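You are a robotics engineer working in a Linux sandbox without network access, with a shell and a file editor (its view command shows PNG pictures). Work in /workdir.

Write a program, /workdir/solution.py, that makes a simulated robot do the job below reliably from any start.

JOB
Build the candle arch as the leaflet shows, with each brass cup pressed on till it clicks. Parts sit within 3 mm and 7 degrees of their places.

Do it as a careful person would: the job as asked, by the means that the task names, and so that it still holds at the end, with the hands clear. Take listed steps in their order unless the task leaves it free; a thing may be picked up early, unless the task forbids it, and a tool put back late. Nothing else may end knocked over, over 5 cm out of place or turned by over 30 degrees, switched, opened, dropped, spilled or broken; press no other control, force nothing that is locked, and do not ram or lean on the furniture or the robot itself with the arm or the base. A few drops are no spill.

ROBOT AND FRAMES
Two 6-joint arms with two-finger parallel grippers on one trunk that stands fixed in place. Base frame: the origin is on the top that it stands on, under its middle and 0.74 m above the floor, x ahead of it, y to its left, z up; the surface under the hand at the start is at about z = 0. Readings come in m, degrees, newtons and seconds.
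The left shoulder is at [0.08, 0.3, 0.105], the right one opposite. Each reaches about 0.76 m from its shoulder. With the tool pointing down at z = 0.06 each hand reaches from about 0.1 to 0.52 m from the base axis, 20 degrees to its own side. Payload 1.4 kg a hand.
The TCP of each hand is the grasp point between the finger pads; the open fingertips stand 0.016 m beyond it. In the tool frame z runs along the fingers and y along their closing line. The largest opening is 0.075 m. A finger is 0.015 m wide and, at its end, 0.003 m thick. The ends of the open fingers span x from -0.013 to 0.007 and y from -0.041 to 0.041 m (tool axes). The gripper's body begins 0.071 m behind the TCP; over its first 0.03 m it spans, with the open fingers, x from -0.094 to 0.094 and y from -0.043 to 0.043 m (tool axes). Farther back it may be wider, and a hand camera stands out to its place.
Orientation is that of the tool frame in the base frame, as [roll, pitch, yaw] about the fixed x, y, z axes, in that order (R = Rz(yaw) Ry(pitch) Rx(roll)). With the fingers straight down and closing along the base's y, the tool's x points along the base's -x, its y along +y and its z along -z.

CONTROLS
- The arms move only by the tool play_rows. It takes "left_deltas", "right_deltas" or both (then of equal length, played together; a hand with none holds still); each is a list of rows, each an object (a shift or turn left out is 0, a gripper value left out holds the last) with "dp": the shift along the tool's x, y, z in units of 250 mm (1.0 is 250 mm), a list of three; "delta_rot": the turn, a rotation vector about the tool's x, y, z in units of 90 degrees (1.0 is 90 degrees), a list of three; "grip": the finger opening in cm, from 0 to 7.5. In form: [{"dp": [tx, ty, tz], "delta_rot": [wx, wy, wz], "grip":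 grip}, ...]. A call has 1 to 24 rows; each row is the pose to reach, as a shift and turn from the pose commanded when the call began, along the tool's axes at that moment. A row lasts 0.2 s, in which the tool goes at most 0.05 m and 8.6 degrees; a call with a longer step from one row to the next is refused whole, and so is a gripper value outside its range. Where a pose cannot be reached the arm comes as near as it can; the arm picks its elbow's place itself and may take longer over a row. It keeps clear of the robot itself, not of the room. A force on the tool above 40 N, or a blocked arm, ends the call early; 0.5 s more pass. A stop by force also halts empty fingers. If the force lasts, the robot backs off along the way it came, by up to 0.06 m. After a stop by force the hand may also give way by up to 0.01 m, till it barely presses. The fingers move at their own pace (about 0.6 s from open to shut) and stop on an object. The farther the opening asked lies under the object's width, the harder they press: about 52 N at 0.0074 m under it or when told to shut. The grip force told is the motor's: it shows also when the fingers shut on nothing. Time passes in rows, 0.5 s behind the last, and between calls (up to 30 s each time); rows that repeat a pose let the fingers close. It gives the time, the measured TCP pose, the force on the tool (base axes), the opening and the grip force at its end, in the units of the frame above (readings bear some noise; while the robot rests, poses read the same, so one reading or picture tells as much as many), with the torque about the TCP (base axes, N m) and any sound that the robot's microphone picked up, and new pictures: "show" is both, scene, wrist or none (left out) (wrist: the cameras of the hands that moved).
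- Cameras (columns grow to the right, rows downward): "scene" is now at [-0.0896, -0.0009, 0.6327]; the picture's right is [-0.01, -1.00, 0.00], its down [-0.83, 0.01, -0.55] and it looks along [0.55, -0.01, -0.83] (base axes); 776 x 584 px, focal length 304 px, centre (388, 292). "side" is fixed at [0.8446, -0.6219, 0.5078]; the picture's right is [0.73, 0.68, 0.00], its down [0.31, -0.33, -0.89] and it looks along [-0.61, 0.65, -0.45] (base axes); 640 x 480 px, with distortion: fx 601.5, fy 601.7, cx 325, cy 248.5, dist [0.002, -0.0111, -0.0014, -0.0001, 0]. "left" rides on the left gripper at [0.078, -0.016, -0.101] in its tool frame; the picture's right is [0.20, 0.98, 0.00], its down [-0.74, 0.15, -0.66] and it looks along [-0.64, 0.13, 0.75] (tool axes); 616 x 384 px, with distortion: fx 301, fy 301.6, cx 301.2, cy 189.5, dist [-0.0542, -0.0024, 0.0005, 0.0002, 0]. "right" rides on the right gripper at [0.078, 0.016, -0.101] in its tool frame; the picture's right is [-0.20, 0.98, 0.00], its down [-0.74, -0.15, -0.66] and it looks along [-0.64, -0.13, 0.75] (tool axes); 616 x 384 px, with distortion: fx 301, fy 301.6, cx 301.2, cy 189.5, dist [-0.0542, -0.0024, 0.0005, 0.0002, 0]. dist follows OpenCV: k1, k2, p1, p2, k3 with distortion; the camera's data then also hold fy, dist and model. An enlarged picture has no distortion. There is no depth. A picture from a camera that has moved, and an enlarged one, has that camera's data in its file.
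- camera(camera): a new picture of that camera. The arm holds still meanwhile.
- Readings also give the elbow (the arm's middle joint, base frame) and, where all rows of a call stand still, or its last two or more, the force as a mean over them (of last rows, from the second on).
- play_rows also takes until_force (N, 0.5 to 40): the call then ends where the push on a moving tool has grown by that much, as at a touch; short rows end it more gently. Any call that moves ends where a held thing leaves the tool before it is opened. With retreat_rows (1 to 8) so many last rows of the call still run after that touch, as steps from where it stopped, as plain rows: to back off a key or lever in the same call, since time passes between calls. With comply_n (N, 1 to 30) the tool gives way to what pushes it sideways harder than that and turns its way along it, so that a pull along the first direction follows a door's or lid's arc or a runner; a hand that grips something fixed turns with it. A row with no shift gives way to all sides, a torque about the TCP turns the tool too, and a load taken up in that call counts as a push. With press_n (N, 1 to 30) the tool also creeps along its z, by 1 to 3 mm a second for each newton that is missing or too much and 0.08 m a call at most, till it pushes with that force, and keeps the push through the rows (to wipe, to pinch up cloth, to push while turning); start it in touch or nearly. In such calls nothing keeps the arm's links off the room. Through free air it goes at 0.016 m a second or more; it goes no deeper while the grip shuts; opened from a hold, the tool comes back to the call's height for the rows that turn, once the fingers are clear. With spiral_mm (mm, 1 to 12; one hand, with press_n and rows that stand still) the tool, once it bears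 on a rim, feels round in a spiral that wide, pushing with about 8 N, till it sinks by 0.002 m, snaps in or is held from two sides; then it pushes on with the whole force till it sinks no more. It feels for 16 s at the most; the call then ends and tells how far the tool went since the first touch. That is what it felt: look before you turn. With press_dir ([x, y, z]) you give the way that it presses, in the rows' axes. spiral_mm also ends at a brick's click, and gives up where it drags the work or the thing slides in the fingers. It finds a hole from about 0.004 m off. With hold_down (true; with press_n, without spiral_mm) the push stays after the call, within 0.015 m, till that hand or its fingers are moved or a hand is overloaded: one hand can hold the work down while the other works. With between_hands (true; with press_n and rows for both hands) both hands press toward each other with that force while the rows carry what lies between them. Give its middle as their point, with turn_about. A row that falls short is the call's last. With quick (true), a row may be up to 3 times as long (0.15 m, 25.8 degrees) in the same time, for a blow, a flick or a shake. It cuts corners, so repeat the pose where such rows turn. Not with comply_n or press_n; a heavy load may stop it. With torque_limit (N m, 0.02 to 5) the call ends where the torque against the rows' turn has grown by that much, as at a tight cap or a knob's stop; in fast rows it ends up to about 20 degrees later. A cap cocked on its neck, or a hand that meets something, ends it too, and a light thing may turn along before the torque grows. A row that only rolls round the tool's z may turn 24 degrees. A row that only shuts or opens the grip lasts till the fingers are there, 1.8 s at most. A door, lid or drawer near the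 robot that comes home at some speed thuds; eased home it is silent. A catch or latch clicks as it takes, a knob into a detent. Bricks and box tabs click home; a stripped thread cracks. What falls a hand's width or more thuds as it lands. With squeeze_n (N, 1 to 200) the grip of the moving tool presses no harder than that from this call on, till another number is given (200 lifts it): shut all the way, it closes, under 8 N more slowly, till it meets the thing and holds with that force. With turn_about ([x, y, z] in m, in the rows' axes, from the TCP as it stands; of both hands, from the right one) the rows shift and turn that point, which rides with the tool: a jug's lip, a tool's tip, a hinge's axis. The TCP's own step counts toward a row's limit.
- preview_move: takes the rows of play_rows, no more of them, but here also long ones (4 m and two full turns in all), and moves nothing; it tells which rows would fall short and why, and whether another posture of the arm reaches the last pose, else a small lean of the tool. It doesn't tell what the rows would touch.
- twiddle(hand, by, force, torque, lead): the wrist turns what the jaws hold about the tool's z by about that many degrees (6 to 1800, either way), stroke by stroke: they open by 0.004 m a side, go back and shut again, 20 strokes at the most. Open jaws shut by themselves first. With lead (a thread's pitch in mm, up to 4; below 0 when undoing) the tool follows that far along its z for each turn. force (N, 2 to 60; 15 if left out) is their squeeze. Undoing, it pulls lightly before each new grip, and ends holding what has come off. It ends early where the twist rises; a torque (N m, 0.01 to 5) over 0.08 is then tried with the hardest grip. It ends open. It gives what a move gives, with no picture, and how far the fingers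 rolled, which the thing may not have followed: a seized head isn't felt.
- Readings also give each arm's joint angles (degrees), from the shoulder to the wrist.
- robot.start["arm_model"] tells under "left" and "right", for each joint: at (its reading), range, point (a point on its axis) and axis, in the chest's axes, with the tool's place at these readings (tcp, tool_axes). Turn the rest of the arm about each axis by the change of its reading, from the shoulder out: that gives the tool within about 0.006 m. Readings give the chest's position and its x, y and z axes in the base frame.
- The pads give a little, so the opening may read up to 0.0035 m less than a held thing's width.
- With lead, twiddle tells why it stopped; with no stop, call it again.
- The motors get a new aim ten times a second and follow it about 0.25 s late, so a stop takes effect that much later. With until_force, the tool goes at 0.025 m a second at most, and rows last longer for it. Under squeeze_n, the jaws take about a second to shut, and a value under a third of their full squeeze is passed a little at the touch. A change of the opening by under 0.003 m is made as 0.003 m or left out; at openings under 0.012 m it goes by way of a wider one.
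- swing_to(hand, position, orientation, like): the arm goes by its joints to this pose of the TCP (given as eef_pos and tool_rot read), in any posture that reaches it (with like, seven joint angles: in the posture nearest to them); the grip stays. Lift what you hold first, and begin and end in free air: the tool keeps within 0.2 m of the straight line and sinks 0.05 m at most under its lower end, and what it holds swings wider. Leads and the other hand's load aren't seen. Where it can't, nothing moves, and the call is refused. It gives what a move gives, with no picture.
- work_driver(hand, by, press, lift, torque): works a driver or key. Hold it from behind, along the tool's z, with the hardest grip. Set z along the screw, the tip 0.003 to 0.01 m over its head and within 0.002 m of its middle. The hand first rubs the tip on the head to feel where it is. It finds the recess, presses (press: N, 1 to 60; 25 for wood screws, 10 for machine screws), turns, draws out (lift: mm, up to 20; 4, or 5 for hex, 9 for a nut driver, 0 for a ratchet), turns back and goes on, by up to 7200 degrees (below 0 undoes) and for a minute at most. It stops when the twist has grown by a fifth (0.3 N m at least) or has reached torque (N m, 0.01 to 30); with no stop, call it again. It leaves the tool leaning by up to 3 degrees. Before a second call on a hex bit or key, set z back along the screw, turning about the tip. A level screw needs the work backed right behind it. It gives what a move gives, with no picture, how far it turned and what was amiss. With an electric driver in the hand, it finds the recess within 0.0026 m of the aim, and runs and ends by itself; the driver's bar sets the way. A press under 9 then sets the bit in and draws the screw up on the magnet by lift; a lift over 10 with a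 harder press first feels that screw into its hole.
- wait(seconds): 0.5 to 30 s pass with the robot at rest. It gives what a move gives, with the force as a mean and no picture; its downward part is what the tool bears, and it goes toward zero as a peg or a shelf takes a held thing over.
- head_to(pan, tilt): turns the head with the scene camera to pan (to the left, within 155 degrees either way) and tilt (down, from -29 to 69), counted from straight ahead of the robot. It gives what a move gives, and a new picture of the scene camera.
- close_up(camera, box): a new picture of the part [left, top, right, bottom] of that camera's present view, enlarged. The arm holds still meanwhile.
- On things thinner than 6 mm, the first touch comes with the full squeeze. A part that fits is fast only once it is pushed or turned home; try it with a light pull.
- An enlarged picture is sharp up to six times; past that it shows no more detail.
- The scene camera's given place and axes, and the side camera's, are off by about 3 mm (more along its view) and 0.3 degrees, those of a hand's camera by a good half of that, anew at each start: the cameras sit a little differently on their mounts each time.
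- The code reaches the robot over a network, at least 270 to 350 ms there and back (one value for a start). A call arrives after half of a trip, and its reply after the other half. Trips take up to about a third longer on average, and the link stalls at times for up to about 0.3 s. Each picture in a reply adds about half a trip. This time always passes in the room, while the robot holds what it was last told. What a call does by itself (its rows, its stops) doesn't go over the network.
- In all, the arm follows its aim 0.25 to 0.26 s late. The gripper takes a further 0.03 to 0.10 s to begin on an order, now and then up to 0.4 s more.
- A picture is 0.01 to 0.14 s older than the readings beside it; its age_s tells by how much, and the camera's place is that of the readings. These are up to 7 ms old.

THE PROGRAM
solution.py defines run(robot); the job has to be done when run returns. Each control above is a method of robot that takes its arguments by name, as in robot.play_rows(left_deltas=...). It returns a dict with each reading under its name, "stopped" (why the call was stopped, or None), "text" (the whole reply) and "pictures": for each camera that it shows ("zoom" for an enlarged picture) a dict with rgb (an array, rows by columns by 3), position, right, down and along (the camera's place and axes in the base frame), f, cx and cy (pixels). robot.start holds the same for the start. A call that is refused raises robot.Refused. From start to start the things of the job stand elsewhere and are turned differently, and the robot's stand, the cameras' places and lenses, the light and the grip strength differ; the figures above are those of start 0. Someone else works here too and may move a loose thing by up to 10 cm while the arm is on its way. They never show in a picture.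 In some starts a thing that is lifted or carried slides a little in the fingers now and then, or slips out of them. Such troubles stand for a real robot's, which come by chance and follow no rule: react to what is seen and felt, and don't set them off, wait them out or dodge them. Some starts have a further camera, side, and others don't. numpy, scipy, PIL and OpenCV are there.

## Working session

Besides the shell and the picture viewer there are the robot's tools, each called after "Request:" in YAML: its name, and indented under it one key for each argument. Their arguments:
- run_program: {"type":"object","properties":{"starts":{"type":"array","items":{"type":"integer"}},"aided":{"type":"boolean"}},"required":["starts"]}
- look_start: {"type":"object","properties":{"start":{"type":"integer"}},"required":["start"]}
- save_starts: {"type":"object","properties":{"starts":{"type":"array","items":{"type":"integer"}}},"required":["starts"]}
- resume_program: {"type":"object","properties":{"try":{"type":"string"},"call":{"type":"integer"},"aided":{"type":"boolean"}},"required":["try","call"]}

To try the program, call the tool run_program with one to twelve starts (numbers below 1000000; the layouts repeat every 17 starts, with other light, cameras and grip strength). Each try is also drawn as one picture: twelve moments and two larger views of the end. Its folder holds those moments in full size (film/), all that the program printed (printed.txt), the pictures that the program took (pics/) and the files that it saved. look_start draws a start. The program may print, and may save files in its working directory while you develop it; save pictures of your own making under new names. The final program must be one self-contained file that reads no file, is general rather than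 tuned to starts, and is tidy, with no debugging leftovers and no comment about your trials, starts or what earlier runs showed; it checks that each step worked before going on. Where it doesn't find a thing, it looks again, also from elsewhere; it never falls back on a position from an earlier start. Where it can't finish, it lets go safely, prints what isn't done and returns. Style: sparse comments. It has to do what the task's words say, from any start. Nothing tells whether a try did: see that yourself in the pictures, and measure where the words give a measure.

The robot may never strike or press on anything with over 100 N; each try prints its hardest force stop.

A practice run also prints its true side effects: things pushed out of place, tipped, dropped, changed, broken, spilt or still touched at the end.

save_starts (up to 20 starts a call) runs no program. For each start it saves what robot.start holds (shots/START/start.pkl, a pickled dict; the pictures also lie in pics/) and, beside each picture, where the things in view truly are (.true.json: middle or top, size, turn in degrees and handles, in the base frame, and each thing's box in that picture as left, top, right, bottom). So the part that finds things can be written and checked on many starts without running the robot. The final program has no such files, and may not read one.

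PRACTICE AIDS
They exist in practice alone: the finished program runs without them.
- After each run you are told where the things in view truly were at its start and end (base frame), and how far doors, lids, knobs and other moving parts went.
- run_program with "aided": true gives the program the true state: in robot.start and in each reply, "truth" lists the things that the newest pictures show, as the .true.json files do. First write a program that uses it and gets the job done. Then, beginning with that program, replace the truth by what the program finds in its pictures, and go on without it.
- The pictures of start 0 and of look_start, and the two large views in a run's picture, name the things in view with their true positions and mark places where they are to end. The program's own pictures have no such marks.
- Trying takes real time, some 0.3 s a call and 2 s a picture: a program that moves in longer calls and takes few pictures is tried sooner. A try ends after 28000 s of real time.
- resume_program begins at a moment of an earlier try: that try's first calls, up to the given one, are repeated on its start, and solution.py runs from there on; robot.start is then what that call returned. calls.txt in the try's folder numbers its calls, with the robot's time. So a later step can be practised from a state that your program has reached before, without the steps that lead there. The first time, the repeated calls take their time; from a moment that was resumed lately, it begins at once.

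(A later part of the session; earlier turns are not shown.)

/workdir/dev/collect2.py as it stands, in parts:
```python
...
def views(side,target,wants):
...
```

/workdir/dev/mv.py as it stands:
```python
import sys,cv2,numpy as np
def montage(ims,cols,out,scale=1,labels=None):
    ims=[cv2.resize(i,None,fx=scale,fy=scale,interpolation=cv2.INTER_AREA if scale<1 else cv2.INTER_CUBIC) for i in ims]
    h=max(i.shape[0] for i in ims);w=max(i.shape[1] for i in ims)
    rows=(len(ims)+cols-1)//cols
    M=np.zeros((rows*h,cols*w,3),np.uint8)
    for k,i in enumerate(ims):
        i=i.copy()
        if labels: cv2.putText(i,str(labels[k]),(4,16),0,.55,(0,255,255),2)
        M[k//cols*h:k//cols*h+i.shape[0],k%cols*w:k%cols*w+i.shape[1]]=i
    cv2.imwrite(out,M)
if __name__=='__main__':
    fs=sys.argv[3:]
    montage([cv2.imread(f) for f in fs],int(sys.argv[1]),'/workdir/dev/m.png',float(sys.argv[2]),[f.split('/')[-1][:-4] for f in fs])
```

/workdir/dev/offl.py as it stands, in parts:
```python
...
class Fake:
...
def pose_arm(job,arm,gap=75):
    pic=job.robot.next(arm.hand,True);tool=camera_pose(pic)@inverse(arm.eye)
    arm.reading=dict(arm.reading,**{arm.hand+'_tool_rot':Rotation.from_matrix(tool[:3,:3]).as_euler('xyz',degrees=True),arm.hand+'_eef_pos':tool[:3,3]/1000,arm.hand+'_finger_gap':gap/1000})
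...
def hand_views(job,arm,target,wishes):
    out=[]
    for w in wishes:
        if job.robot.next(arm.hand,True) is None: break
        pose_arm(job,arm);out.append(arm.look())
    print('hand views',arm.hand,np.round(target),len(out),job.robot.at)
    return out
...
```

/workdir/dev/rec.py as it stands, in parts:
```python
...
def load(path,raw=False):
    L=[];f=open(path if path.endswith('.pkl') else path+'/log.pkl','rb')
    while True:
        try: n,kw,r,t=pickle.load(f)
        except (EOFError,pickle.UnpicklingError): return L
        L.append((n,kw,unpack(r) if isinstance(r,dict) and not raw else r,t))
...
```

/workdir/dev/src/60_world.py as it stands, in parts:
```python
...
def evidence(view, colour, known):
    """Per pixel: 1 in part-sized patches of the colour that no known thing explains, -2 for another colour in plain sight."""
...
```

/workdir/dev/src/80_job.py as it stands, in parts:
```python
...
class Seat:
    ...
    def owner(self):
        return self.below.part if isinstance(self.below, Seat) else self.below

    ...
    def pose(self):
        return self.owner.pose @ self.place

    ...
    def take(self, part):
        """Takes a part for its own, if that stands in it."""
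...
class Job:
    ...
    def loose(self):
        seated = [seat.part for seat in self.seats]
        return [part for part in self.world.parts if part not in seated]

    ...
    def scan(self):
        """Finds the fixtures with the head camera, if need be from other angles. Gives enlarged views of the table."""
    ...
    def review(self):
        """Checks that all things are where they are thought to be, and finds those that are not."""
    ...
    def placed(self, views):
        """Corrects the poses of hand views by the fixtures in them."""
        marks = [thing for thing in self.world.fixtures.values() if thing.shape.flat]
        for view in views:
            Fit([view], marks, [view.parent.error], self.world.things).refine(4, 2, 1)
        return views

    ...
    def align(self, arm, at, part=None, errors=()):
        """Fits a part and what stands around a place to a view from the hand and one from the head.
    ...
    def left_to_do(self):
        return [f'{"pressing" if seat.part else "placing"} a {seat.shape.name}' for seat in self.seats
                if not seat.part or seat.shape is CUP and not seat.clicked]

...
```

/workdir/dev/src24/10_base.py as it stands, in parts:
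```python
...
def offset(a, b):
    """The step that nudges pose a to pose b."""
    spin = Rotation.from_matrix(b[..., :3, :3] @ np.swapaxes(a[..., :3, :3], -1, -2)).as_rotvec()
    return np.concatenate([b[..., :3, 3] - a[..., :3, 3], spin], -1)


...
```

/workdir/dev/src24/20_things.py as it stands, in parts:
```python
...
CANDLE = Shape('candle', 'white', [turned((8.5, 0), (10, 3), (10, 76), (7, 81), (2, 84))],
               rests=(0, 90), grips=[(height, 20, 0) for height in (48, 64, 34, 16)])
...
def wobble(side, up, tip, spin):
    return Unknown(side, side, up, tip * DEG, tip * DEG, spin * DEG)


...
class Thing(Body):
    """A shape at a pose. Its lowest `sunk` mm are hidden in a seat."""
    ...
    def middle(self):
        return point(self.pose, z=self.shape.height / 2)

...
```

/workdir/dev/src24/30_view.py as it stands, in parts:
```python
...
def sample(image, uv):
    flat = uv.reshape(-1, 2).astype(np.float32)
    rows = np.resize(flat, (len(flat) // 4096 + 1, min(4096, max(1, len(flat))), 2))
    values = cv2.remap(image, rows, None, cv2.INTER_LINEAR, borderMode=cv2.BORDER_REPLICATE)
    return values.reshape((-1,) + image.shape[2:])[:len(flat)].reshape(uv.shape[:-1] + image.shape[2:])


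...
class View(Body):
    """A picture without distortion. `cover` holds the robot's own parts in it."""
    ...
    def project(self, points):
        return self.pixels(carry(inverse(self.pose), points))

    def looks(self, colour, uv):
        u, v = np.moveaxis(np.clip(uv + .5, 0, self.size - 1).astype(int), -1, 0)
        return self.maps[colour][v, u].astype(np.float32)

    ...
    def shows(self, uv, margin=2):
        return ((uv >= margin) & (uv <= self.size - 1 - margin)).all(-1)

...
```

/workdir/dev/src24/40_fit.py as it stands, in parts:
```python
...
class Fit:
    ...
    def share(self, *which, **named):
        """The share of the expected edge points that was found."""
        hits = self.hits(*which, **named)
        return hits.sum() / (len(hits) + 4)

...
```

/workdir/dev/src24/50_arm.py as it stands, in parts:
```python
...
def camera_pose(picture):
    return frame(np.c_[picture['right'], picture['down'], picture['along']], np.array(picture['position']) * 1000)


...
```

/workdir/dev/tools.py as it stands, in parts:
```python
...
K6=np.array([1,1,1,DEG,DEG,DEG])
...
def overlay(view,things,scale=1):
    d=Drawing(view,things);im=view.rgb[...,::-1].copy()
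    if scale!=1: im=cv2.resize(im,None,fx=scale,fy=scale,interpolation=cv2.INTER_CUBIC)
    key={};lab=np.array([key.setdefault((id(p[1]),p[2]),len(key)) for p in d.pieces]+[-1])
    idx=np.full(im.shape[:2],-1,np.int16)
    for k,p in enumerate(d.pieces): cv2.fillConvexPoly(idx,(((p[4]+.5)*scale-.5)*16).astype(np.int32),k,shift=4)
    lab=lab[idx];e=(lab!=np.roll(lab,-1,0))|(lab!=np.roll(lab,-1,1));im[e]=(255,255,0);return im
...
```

```bash
cd /workdir/dev; export OMP_NUM_THREADS=1 OPENBLAS_NUM_THREADS=1; cat > t261.py <<'EOF'
from offl import *
def make(at=565):
    job=pickle.load(open('j261.pkl','rb'));job.robot=Fake('038_start261',261);job.robot.at=at
    for a in job.arms: a.robot=job.robot
    w=job.world
    keep=[p for p in w.parts if p.shape is CANDLE];keep=sorted(keep,key=lambda p:p.middle[1])[:3]
    w.parts=keep
    for seat in job.seats[:14]:
        p=Thing(seat.shape,seat.pose);w.parts.append(p);seat.take(p);seat.clicked=True
    return job
if __name__=='__main__':
    job=make();print([s.pose[:3,3].round() for s in job.seats[13:15]])
    job.review();print(job.left_to_do(),[p.middle.round() for p in job.loose()])
EOF
python3 t261.py 2>&1 | sed 's/np.float64//g' | cut -c1-200 | head -150
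```

```text
[array([388., -55.,  70.]), array([ 345., -292.,   70.])]
fixture foot [2.53 1.04 2.53]
fixture wood tray [1.94 1.94 0.94 0.5  0.51]
fixture candle tray [3.37 3.35 0.62]
fixture leaflet 1.59
fixture basket 1.09
review candle [ 417. -578.   50.] [((0.64), 50)]
review candle [ 417. -530.   50.] [((0.77), 50)]
review candle [ 417. -482.   50.] [((0.8), 50)]
review star [ 323. -165.   45.] [((0.88), 75), ((0.83), 76)]
review heart [339. -77.  40.] [((0.84), 71)]
review heart [ 307. -254.   40.] [((0.82), 53), ((0.87), 74)]
review short column [388. -56.  39.] [((0.63), 26)]
review short column [ 345. -292.   39.] [((0.54), 23)]
review medium column [ 378. -114.   51.] [((0.77), 42)]
review medium column [ 356. -233.   51.] [((0.77), 42), ((0.82), 43)]
review tall column [ 366. -174.   64.] [((0.71), 45), ((0.73), 45)]
review cup [389. -56.  72.] [((0.66), 69)]
review cup [ 345. -292.   72.] [((0.49), 112)]
review cup [ 378. -115.   96.] [((0.7), 110)]
review cup [ 356. -233.   96.] [((0.71), 112), ((0.7), 112)]
review cup [ 366. -174.  122.] [((0.65), 112), ((0.65), 112)]
review candle [389. -56. 112.] [((0.78), 50)]
    fit candle [215.9 556.9  26.9] 53 96 0.17 0.17 3.8
    fit candle [216.  553.2  23.8] 128 -84 0.16 0.16 4.4
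    fit candle [212.  569.9  29.5] 46 100 0.23 0.23 4.5
    fit candle [211.1 565.6  31.8] 128 -83 0.2 0.2 0
    fit candle [222.8 603.7   9.9] 90 107 0.29 0.29 0
    fit candle [223.  601.8  10. ] 90 -73 0.23 0.23 0
    fit candle [199.1 569.6  42. ] 0 4 0.21 0.21 0
    fit candle [211.9 571.1  27.8] 38 111 0.18 0.18 9.2
    fit candle [221.6 599.1  11.3] 105 99 0.25 0.25 5.7
    fit candle [212.7 578.2  25.8] 47 133 0.21 0.21 7.5
    fit candle [220.6 599.7  13.9] 99 96 0.22 0.22 0
    fit candle [223.2 598.9  16.4] 111 104 0.24 0.24 3.7
    fit candle [224.2 600.4  13. ] 91 122 0.22 0.22 0
    fit candle [218.  572.3  25.5] 33 84 0.25 0.25 12.9
    fit candle [225.1 600.3  12.9] 109 106 0.25 0.25 6.4
    fit candle [220.9 596.9  13.4] 108 91 0.18 0.18 5.2
    fit candle [225.7 600.   16.6] 90 97 0.24 0.24 0
    fit candle [224.3 604.4   7.9] 96 99 0.22 0.22 3.9
    fit candle [217.9 571.3  30.5] 9 96 0.24 0.24 10.8
    fit candle [224.6 600.   18. ] 107 102 0.26 0.26 0.1
    fit candle [226.8 600.3  16.7] 95 110 0.32 0.32 0
    fit candle [221.5 571.3  29.7] 5 -50 0.26 0.26 11.4
    fit candle [220.5 572.8  27.5] 48 112 0.22 0.22 5.4
    fit candle [224.1 600.1  11.2] 88 106 0.25 0.25 0
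    fit candle [225.2 595.5  18.3] 95 94 0.22 0.22 0
    fit candle [218.9 569.   32.1] 12 84 0.22 0.22 9.3
    fit candle [221.9 602.   13.6] 93 119 0.22 0.22 0
    fit candle [226.7 600.4  16.7] 95 111 0.32 0.32 0
    fit candle [226.8 595.8  19. ] 81 -73 0.32 0.32 0
   BEST candle [226.8 600.3  16.7] 95 [((0.32), (2.4), 95), ((0.32), (2.4), 95), ((0.32), (2.1), 81), ((0.29), (0.3), 90)] 29
   filled 0.65 2 [184. 549.  60.]
    fit candle [214.8 556.8  28. ] 52 95 0.19 0.19 3.2
    fit candle [213.9 555.4  25.8] 126 -84 0.16 0.16 1.5
    fit candle [214.5 554.2  29.6] 46 100 0.18 0.18 4.2
    fit candle [214.7 550.2  28.7] 131 -83 0.19 0.19 0.8
    fit candle [222.2 604.    9.6] 90 104 0.21 0.21 0
    fit candle [222.  603.5  10. ] 90 -76 0.2 0.2 0
    fit candle [197.1 569.7  41.9] 0 -51 0.25 0.25 0
    fit candle [220.8 604.1  11.9] 103 -74 0.16 0.16 4.2
    fit candle [211.6 554.7  26.4] 44 64 0.19 0.19 8.1
    fit candle [211.8 554.9  26. ] 45 64 0.21 0.21 8.3
    fit candle [211.1 553.5  25.7] 135 -115 0.19 0.19 5.2
   BEST candle [211.8 554.9  26. ] 45 [((0.21), (-0.6), 45), ((0.19), (-0.8), 44), ((0.19), (-1.8), 135), ((0.25), (-1.8), 0)] 11
   filled 0.22 2 [184. 591.  60.]
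    fit candle [212.6 572.6  26.7] 51 98 0.22 0.22 4.6
    fit candle [215.2 571.6  26.4] 123 -82 0.21 0.21 0
    fit candle [208.1 561.6  37.6] 46 100 0.23 0.23 0
    fit candle [206.8 557.9  37. ] 133 -78 0.21 0.21 0
    fit candle [222.8 603.5   9.9] 90 107 0.22 0.22 0
    fit candle [223. 602.  10.] 90 -74 0.2 0.2 0
    fit candle [196.6 570.1  41.8] 0 -93 0.24 0.24 0
    fit candle [212.8 571.1  28.1] 49 98 0.23 0.23 4.3
    fit candle [210.3 569.7  28.8] 123 -82 0.26 0.26 0
   BEST candle [212.8 571.1  28.1] 49 [((0.23), (-1.4), 49), ((0.22), (-1.5), 51), ((0.26), (-2.3), 123), ((0.24), (-2.9), 0)] 9
   filled 0.74 2 [205. 626.  10.]
    fit candle [209.8 565.3  33.9] 51 97 0.23 0.23 0
    fit candle [211.3 561.8  31.3] 126 -86 0.19 0.19 0
    fit candle [212.6 571.   28.4] 48 98 0.25 0.25 4.5
    fit candle [211.4 568.1  29.9] 132 -83 0.22 0.22 0
    fit candle [222.1 603.9   9.6] 90 104 0.2 0.2 0
    fit candle [222.1 603.2  10. ] 90 -76 0.23 0.23 0
    fit candle [200.1 569.5  42. ] 0 96 0.2 0.2 0
    fit candle [212.2 569.9  28.9] 47 99 0.24 0.24 4.5
    fit candle [212.1 566.7  27.8] 129 -83 0.18 0.18 0.7
   BEST candle [212.6 571.   28.4] 48 [((0.25), (-0.9), 48), ((0.24), (-1.1), 47), ((0.23), (-4.1), 90), ((0.23), (-4.4), 51)] 9
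   filled 0.74 2 [226. 584.  40.]
    fit candle [ 379.4 -314.2   62.8] 49 -33 0.62 0.62 0
    fit candle [ 378.  -313.3   63.7] 129 147 0.63 0.63 0
    fit candle [ 410.  -333.9   31.6] 44 -33 0.64 0.64 3.0
    fit candle [ 409.2 -333.3   30.9] 131 147 0.63 0.63 0
    fit candle [ 443.8 -355.7    9.4] 91 -33 0.58 0.58 0
    fit candle [ 440.9 -353.8    9.7] 90 147 0.53 0.53 0
    fit candle [ 412.1 -335.2   41.8] 0 173 0.63 0.63 0
   BEST candle [ 412.1 -335.2   41.8] 0 [((0.63), (19.7), 0), ((0.58), (17.5), 91), ((0.63), (15.0), 131), ((0.63), (14.6), 129)] 7
   filled 0.69 2 [ 380. -326.   60.]
search: missing [] looks at [[227.0, 600.0, 17.0], [212.0, 555.0, 26.0], [412.0, -335.0, 42.0]]
hand views right [ 412. -335.   42.] 2 573
hand views left [212. 555.  26.] 2 578
hand views left [227. 600.  17.] 2 582
    fit candle [100.9 708.9   5.4] 91 118 0.17 0.17 3.8
    fit candle [101.9 705.    6.6] 86 -63 0.18 0.18 4.5
    fit candle [101.3 705.2   9.5] 90 118 0.16 0.16 0
    fit candle [100.9 704.6   9.9] 90 -63 0.16 0.16 0
    fit candle [ 89.  709.5  33.5] 32 -120 0.2 0.2 5.1
    fit candle [ 90.5 710.3  30.7] 148 61 0.21 0.21 4.6
    fit candle [ 89.8 666.3  41.9] 0 -52 0.23 0.23 0
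    fit candle [ 89.  709.9  32.9] 32 -120 0.21 0.21 5.6
    fit candle [ 90.5 711.2  30.1] 148 60 0.2 0.2 5.1
   BEST candle [ 89.  709.9  32.9] 32 [((0.21), (-1.9), 32), ((0.2), (-2.4), 32), ((0.2), (-2.4), 148), ((0.21), (-2.4), 148)] 9
   filled 0.25 5 [ 86. 745.  10.]
    fit candle [ 72.1 702.4   9.9] 90 62 0.17 0.17 0
    fit candle [ 69.8 698.3   9.9] 90 -118 0.16 0.16 0
    fit candle [ 86.5 708.8   0.4] 93 90 0.26 0.26 9.6
    fit candle [ 86.4 703.5  -2.3] 97 -90 0.29 0.29 15.0
    fit candle [106.3 668.8  32.1] 43 134 0.15 0.15 2.7
    fit candle [108.9 670.9  25.4] 137 -45 0.1 0.1 6.2
    fit candle [ 89.7 666.5  41.8] 0 -44 0.2 0.2 0
    fit candle [ 90.4 670.1  39.7] 16 169 0.11 0.11 1.6
    fit candle [ 89.3 709.8   1.7] 86 82 0.18 0.18 9.2
    fit candle [ 87.  704.   -8.9] 82 -87 0.2 0.2 22.8
    fit candle [ 84.6 703.6  -3.9] 98 -71 0.14 0.14 17.2
    fit candle [ 87.2 707.1  -3.1] 80 96 0.19 0.19 18.1
    fit candle [ 86.8 709.5   0. ] 90 94 0.22 0.22 8.7
    fit candle [ 86.7 708.7  -1.5] 88 91 0.25 0.25 11.4
    fit candle [ 85.9 707.4 -11.1] 82 -90 0.21 0.21 24.8
    fit candle [ 86.  703.4  -8.5] 113 -91 0.29 0.29 29.4
    fit candle [ 92.1 707.8  -7. ] 76 -102 0.14 0.14 24.8
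    fit candle [ 87.9 700.1  -0.4] 94 -97 0.17 0.17 11.1
    fit candle [ 85.9 702.8  -9.3] 120 -92 0.27 0.27 33.5
    fit candle [ 85.2 708.  -12.6] 68 -79 0.11 0.11 34.7
    fit candle [ 86.6 705.9 -11.9] 111 -118 0.13 0.13 32.1
    fit candle [ 87.4 704.1 -10.7] 118 -85 0.22 0.22 34.0
    fit candle [ 85.9 704.1 -10.9] 125 -92 0.26 0.26 37.7
    fit candle [ 85.9 706.4 -10. ] 109 -91 0.27 0.27 29.2
    fit candle [ 83.1 702.   -8.5] 91 -106 0.13 0.13 17.3
    fit candle [ 86.6 707.    2. ] 122 -92 0.22 0.22 23.1
    fit candle [ 86.4 703.8 -10.7] 125 -109 0.15 0.15 37.2
    fit candle [ 86.3 702.5  -3. ] 97 -90 0.26 0.26 15.4
    fit candle [ 86.4 709.2  -1.9] 83 90 0.28 0.28 15.0
   BEST candle [ 86.4 703.5  -2.3] 97 [((0.29), (0.0), 97), ((0.29), (-0.0), 113), ((0.27), (-0.0), 120), ((0.26), (-0.0), 125)] 29
   filled 0.23 5 [ 93. 696.  40.]
    fit candle [364.5 518.8  31.9] 58 70 0.11 0.11 0
    fit candle [366.3 517.9  28.5] 119 -105 0.11 0.11 0
    fit candle [365.  500.7  31.9] 40 25 0.14 0.14 4.2
    fit candle [368.8 503.3  26.6] 135 -146 0.15 0.15 4.3
    fit candle [340.8 493.3   9.5] 90 4 0.21 0.21 0
    fit candle [343.5 492.3   9.7] 90 -177 0.25 0.25 0
```

```bash
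cd /workdir/dev; export OMP_NUM_THREADS=1 OPENBLAS_NUM_THREADS=1; python3 t261.py 2>&1 | sed 's/np.float64//g' | grep -v "    fit\|^review\|^fixture" | cut -c1-110 | head -70; python3 - <<'EOF' >/dev/null
from t261 import *
job=make();views=job.scan();views+=[job.scene]
job.robot.at=570
for a,n in ((1,2),(0,2)): views+=job.placed(job.hand_views(job.arms[a],np.zeros(3),range(n)))
out=[]
for v in views:
    e=evidence(v,'white',job.world.things)[1:-1,1:-1];im=v.rgb[...,::-1].copy()
    im[e>.1]=im[e>.1]*.3+np.array([0,255,0])*.7;im[e<-.1]=im[e<-.1]*.7+np.array([120,0,0])*.3
    out.append(cv2.resize(im,(480,360)))
cv2.imwrite('m.png',np.vstack([np.hstack(out[:4]),np.hstack(out[4:8])]))
EOF
```

```text
[array([388., -55.,  70.]), array([ 345., -292.,   70.])]
   BEST candle [226.8 600.3  16.7] 95 [((0.32), (2.4), 95), ((0.32), (2.4), 95), ((0.32), (2.1), 81), ((0.29),
   filled 0.65 2 [184. 549.  60.]
   BEST candle [211.8 554.9  26. ] 45 [((0.21), (-0.6), 45), ((0.19), (-0.8), 44), ((0.19), (-1.8), 135), ((0.
   filled 0.22 2 [184. 591.  60.]
   BEST candle [212.8 571.1  28.1] 49 [((0.23), (-1.4), 49), ((0.22), (-1.5), 51), ((0.26), (-2.3), 123), ((0.
   filled 0.74 2 [205. 626.  10.]
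   BEST candle [212.6 571.   28.4] 48 [((0.25), (-0.9), 48), ((0.24), (-1.1), 47), ((0.23), (-4.1), 90), ((0.2
   filled 0.74 2 [226. 584.  40.]
   BEST candle [ 412.1 -335.2   41.8] 0 [((0.63), (19.7), 0), ((0.58), (17.5), 91), ((0.63), (15.0), 131), ((0
   filled 0.69 2 [ 380. -326.   60.]
search: missing [] looks at [[227.0, 600.0, 17.0], [212.0, 555.0, 26.0], [412.0, -335.0, 42.0]]
hand views right [ 412. -335.   42.] 2 573
hand views left [212. 555.  26.] 2 578
hand views left [227. 600.  17.] 2 582
   BEST candle [ 89.  709.9  32.9] 32 [((0.21), (-1.9), 32), ((0.2), (-2.4), 32), ((0.2), (-2.4), 148), ((0.21
   filled 0.25 5 [ 86. 745.  10.]
   BEST candle [ 86.4 703.5  -2.3] 97 [((0.29), (0.0), 97), ((0.29), (-0.0), 113), ((0.27), (-0.0), 120), ((0.
   filled 0.23 5 [ 93. 696.  40.]
   BEST candle [369.8 503.9  27. ] 136 [((0.16), (-4.6), 136), ((0.14), (-4.8), 40), ((0.15), (-4.9), 135), ((
   filled 0.46 4 [310. 486.  40.]
   BEST candle [364.8 509.4  27.2] 39 [((0.1), (-1.9), 39), ((0.12), (-2.2), 140), ((0.11), (-2.6), 140), ((0.
   filled 0.39 4 [352. 486.  10.]
   BEST candle [428.9 597.   10.4] 110 [((0.02), (-4.6), 110), ((0.02), (-5.3), 72), ((0.01), (-6.8), 109), ((
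   filled 0.43 5 [387. 584.  40.]
   BEST candle [432.7 601.4   7.9] 106 [((0.02), (-4.7), 106), ((0.02), (-16.6), 78), ((0.02), (-17.3), 79), (
   filled 0.4 6 [408. 619.  22.]
search: missing ['candle'] looks at [[89.0, 710.0, 33.0], [86.0, 703.0, -2.0], [370.0, 504.0, 27.0], [429.0, 5
hand views left [370. 504.  27.] 2 587
hand views left [429. 597.  10.] 2 591
hand views left [ 86. 703.  -2.] 2 595
hand views left [ 89. 710.  33.] 2 599
   BEST candle [388.2 608.2  29.5] 45 [((0.03), (-20.0), 45), ((0.03), (-24.4), 46), ((0.03), (-33.4), 135), (
   filled 0.15 6 [387. 591.  40.]
   BEST candle [436.6 631.1  25.6] 56 [((0.09), (-24.2), 56), ((0.09), (-24.7), 53), ((0.03), (-45.4), 67), ((
   filled 0.27 6 [422. 626.  10.]
   BEST candle [443.8 597.3  49.1] 47 [((0.11), (-45.6), 47), ((0.11), (-47.7), 128), ((0.1), (-50.0), 126), (
   filled 0.24 6 [471. 626.  10.]
   BEST candle [ 59.5 725.5   3.5] 97 [((0.13), (-2.8), 97), ((0.12), (-2.9), 97), ((0.1), (-3.4), 83), ((0.11
   filled 0.32 6 [ 86. 745.  10.]
   BEST candle [356.3 494.2   3.3] 90 [((0.34), (2.5), 90), ((0.33), (2.4), 90), ((0.37), (2.1), 89), ((0.35),
   filled 0.3 6 [338. 486.  10.]
   BEST candle [443.4 603.8  17. ] 62 [((0.09), (-5.1), 62), ((0.08), (-9.0), 117), ((0.07), (-9.7), 64), ((0.
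   filled 0.14 6 [443. 570.  10.]
search: missing ['candle'] looks at [[388.0, 608.0, 29.0], [437.0, 631.0, 26.0], [444.0, 597.0, 49.0], [59.0, 
hand views left [444. 597.  49.] 2 604
hand views left [388. 608.  29.] 2 608
hand views left [437. 631.  26.] 2 612
hand views left [ 59. 726.   4.] 2 616
   BEST candle [452.2 616.4  35.4] 58 [((0.11), (-45.7), 58), ((0.11), (-46.2), 121), ((0.11), (-46.5), 117), 
   filled 0.08 6 [471. 626.  10.]
   BEST candle [378.5 500.3  28.8] 42 [((0.13), (-6.7), 42), ((0.13), (-7.1), 138), ((0.13), (-7.1), 140), ((0
   filled 0.01 6 [338. 486.  10.]
   BEST candle [443.  618.5  26.5] 51 [((0.07), (-14.9), 51), ((0.06), (-18.7), 137), ((0.04), (-26.9), 46), (
   filled 0.06 6 [450. 584.  40.]
   BEST candle [524.9 583.9  40.5] 131 [((0.03), (-63.2), 131), ((0.02), (-64.5), 50), ((0.02), (-65.3), 49), 
   filled 0.2 6 [506. 528.  60.]
   BEST candle [667.4 496.   33.6] 21 [((0.18), (-3.9), 21), ((0.17), (-4.5), 156), ((0.17), (-4.7), 157), ((0
   filled 0.07 6 [646. 493.  22.]
   BEST candle [388.1 604.9   9.5] 105 [((0.02), (-9.5), 105), ((0.02), (-16.7), 102), ((0.02), (-17.0), 75), 
   filled 0.17 6 [387. 591.  40.]
search: missing ['candle'] looks at [[525.0, 584.0, 40.0], [667.0, 496.0, 34.0]]
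hand views left [667. 496.  34.] 2 621
hand views left [525. 584.  40.] 2 625
   BEST candle [416.4 494.2   4.4] 90 [((0.35), (4.1), 90), ((0.36), (4.0), 89), ((0.35), (3.9), 89), ((0.36),
   filled 0.13 6 [338. 486.  10.]
   BEST candle [567.2 516.   23.8] 58 [((0.09), (-18.0), 58), ((0.07), (-22.8), 66), ((0.08), (-24.2), 114), (
   filled 0.36 6 [534. 500.  40.]
   BEST candle [589.2 514.9  31.9] 41 [((0.03), (-23.9), 41), ((0.03), (-24.4), 40), ((0.08), (-49.3), 110), (
   filled 0.33 6 [646. 493.  10.]
```

View /workdir/dev/m.png

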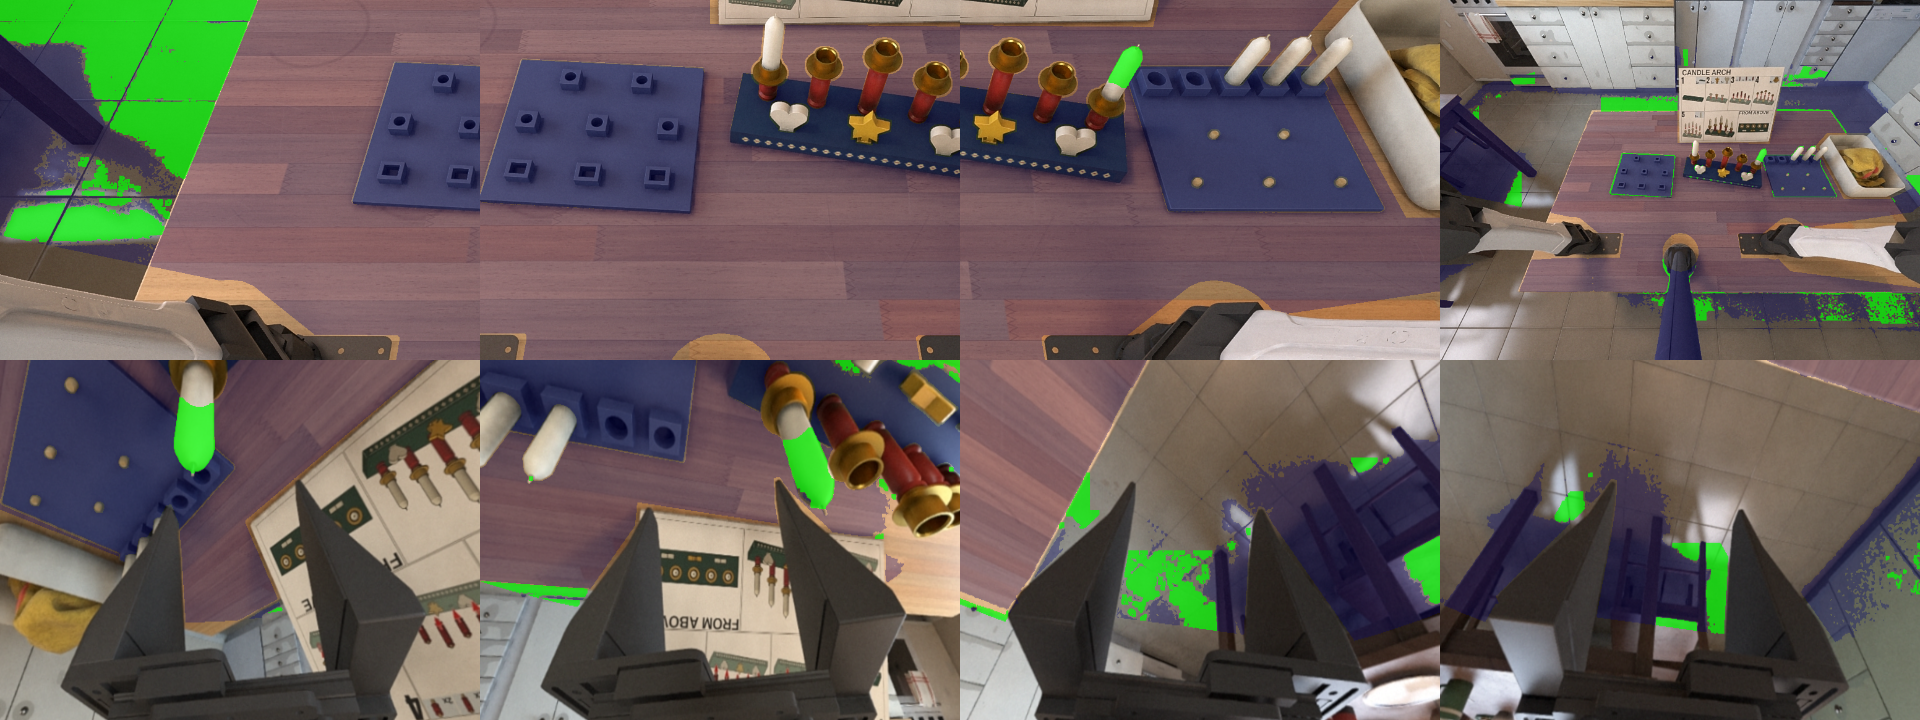

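```bash
cd /workdir/dev; export OMP_NUM_THREADS=1 OPENBLAS_NUM_THREADS=1; python3 - <<'EOF' 2>&1 | sed 's/np.float64//g' | grep -v "^fixture"
from t261 import *
for trial in range(4):
    job=make();job.scan();w=job.world
    s=job.seats[13];p=Thing(CANDLE,s.pose);w.parts.append(p);s.take(p)
    seat=job.seats[14];arm=job.arms[1];job.robot.at=560;pose_arm(job,arm,32)
    part=Thing(CANDLE,seat.pose,sunk=16.5);w.parts.append(part)
    fit=job.align(arm,part.middle,part,(wobble(1,1.5,2,0),wobble(3,4,6,0)))
    print((offset(seat.pose,part.pose)/K6).round(1),[round(fit.share(part,v),2) for v in fit.views],[(t.error.value/K6).round(1) for t in (seat.owner,seat.owner.parent,job.foot)])
cv2.imwrite('m.png',np.hstack([overlay(fit.views[0],fit.scene,1.5),overlay(fit.views[1],fit.scene,1)[:576]]))
EOF
python3 - <<'EOF'
from tools import *
out=[]
for r in sorted(glob.glob('/workdir/runs/03[3478]_*')):
    p=sorted(glob.glob(r+'/pics/00[1-9]_scene.png'))[0];d=json.load(open(p[:-3]+'json'));d['rgb']=cv2.imread(p)[...,::-1].copy()
    v=View(d,camera_pose(d),None)
    x,y=np.meshgrid(np.arange(-200,900,7.),np.arange(-1100,1100,7.),indexing='ij');P=np.stack([x,y,0*x],-1);uv=v.project(P.reshape(-1,3)).reshape(x.shape+(2,))
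    m=((v.looks('wood',uv)>.8)&v.shows(uv)&(v.looks('robot',uv)<-7.3)).astype(np.uint8)
    m=cv2.morphologyEx(m,cv2.MORPH_OPEN,np.ones((5,5)))
    n,lab,st,_=cv2.connectedComponentsWithStats(m);k=1+st[1:,4].argmax()
    im=sample(v.rgb,uv)[...,::-1].copy();im[m>0]=im[m>0]*.6+np.array([0,100,0])
    pts=np.argwhere(lab==k)[:,::-1];box=cv2.boxPoints(cv2.minAreaRect(pts.astype(np.float32)))
    cv2.polylines(im,[box.astype(np.int32)],True,(0,0,255));im=im[::-1,::-1].copy();cv2.putText(im,r[-3:],(4,14),0,.5,(255,255,255),1);out.append(im)
cv2.imwrite('m2.png',np.vstack([np.hstack(out[k:k+6]) for k in range(0,24,6)]))
EOF
```

```text
  near 0.84 [ 0.1 -0.4  0.7  0.7  1.3  0. ] far 0.85 [-2.9  1.3 -0.5  2.6  4.6  0. ]
[-0.3  0.2  0.5 -0.2  0.2 -0.1] [(0.79), (0.82)] [array([-0. , -0.1, -0.1, -0.6,  0.3,  0. ]), array([ 0.1,  0.1,  0.1, -0.5,  0.3,  0. ]), array([-0.3,  0. ,  0. ,  0. ,  0. ,  0.1])]
  near 0.84 [ 0.1 -0.4  0.7  0.7  1.3  0. ] far 0.85 [-2.9  1.3 -0.5  2.6  4.6  0. ]
[-0.3  0.2  0.5 -0.2  0.2 -0.1] [(0.79), (0.82)] [array([-0. , -0.1, -0.1, -0.6,  0.3,  0. ]), array([ 0.1,  0.1,  0.1, -0.5,  0.3,  0. ]), array([-0.3,  0. ,  0. ,  0. ,  0. ,  0.1])]
  near 0.84 [ 0.2 -0.4  0.8  0.6  1.2  0. ] far 0.84 [ 0.1 -0.4  0.8  0.7  1.4  0. ]
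[-0.3  0.2  0.5 -0.2  0.2 -0.1] [(0.79), (0.82)] [array([-0. , -0.1, -0.1, -0.6,  0.3,  0. ]), array([ 0.1,  0.1,  0.1, -0.5,  0.3,  0. ]), array([-0.3,  0. ,  0. ,  0. ,  0. ,  0.1])]
  near 0.84 [ 0.1 -0.4  0.7  0.7  1.3  0. ] far 0.84 [ 0.1 -0.4  0.8  0.7  1.4  0. ]
[-0.3  0.2  0.5 -0.2  0.2 -0.1] [(0.79), (0.82)] [array([-0. , -0.1, -0.1, -0.6,  0.3,  0. ]), array([ 0.1,  0.1,  0.1, -0.5,  0.3,  0. ]), array([-0.3,  0. ,  0. ,  0. ,  0. ,  0.1])]
```

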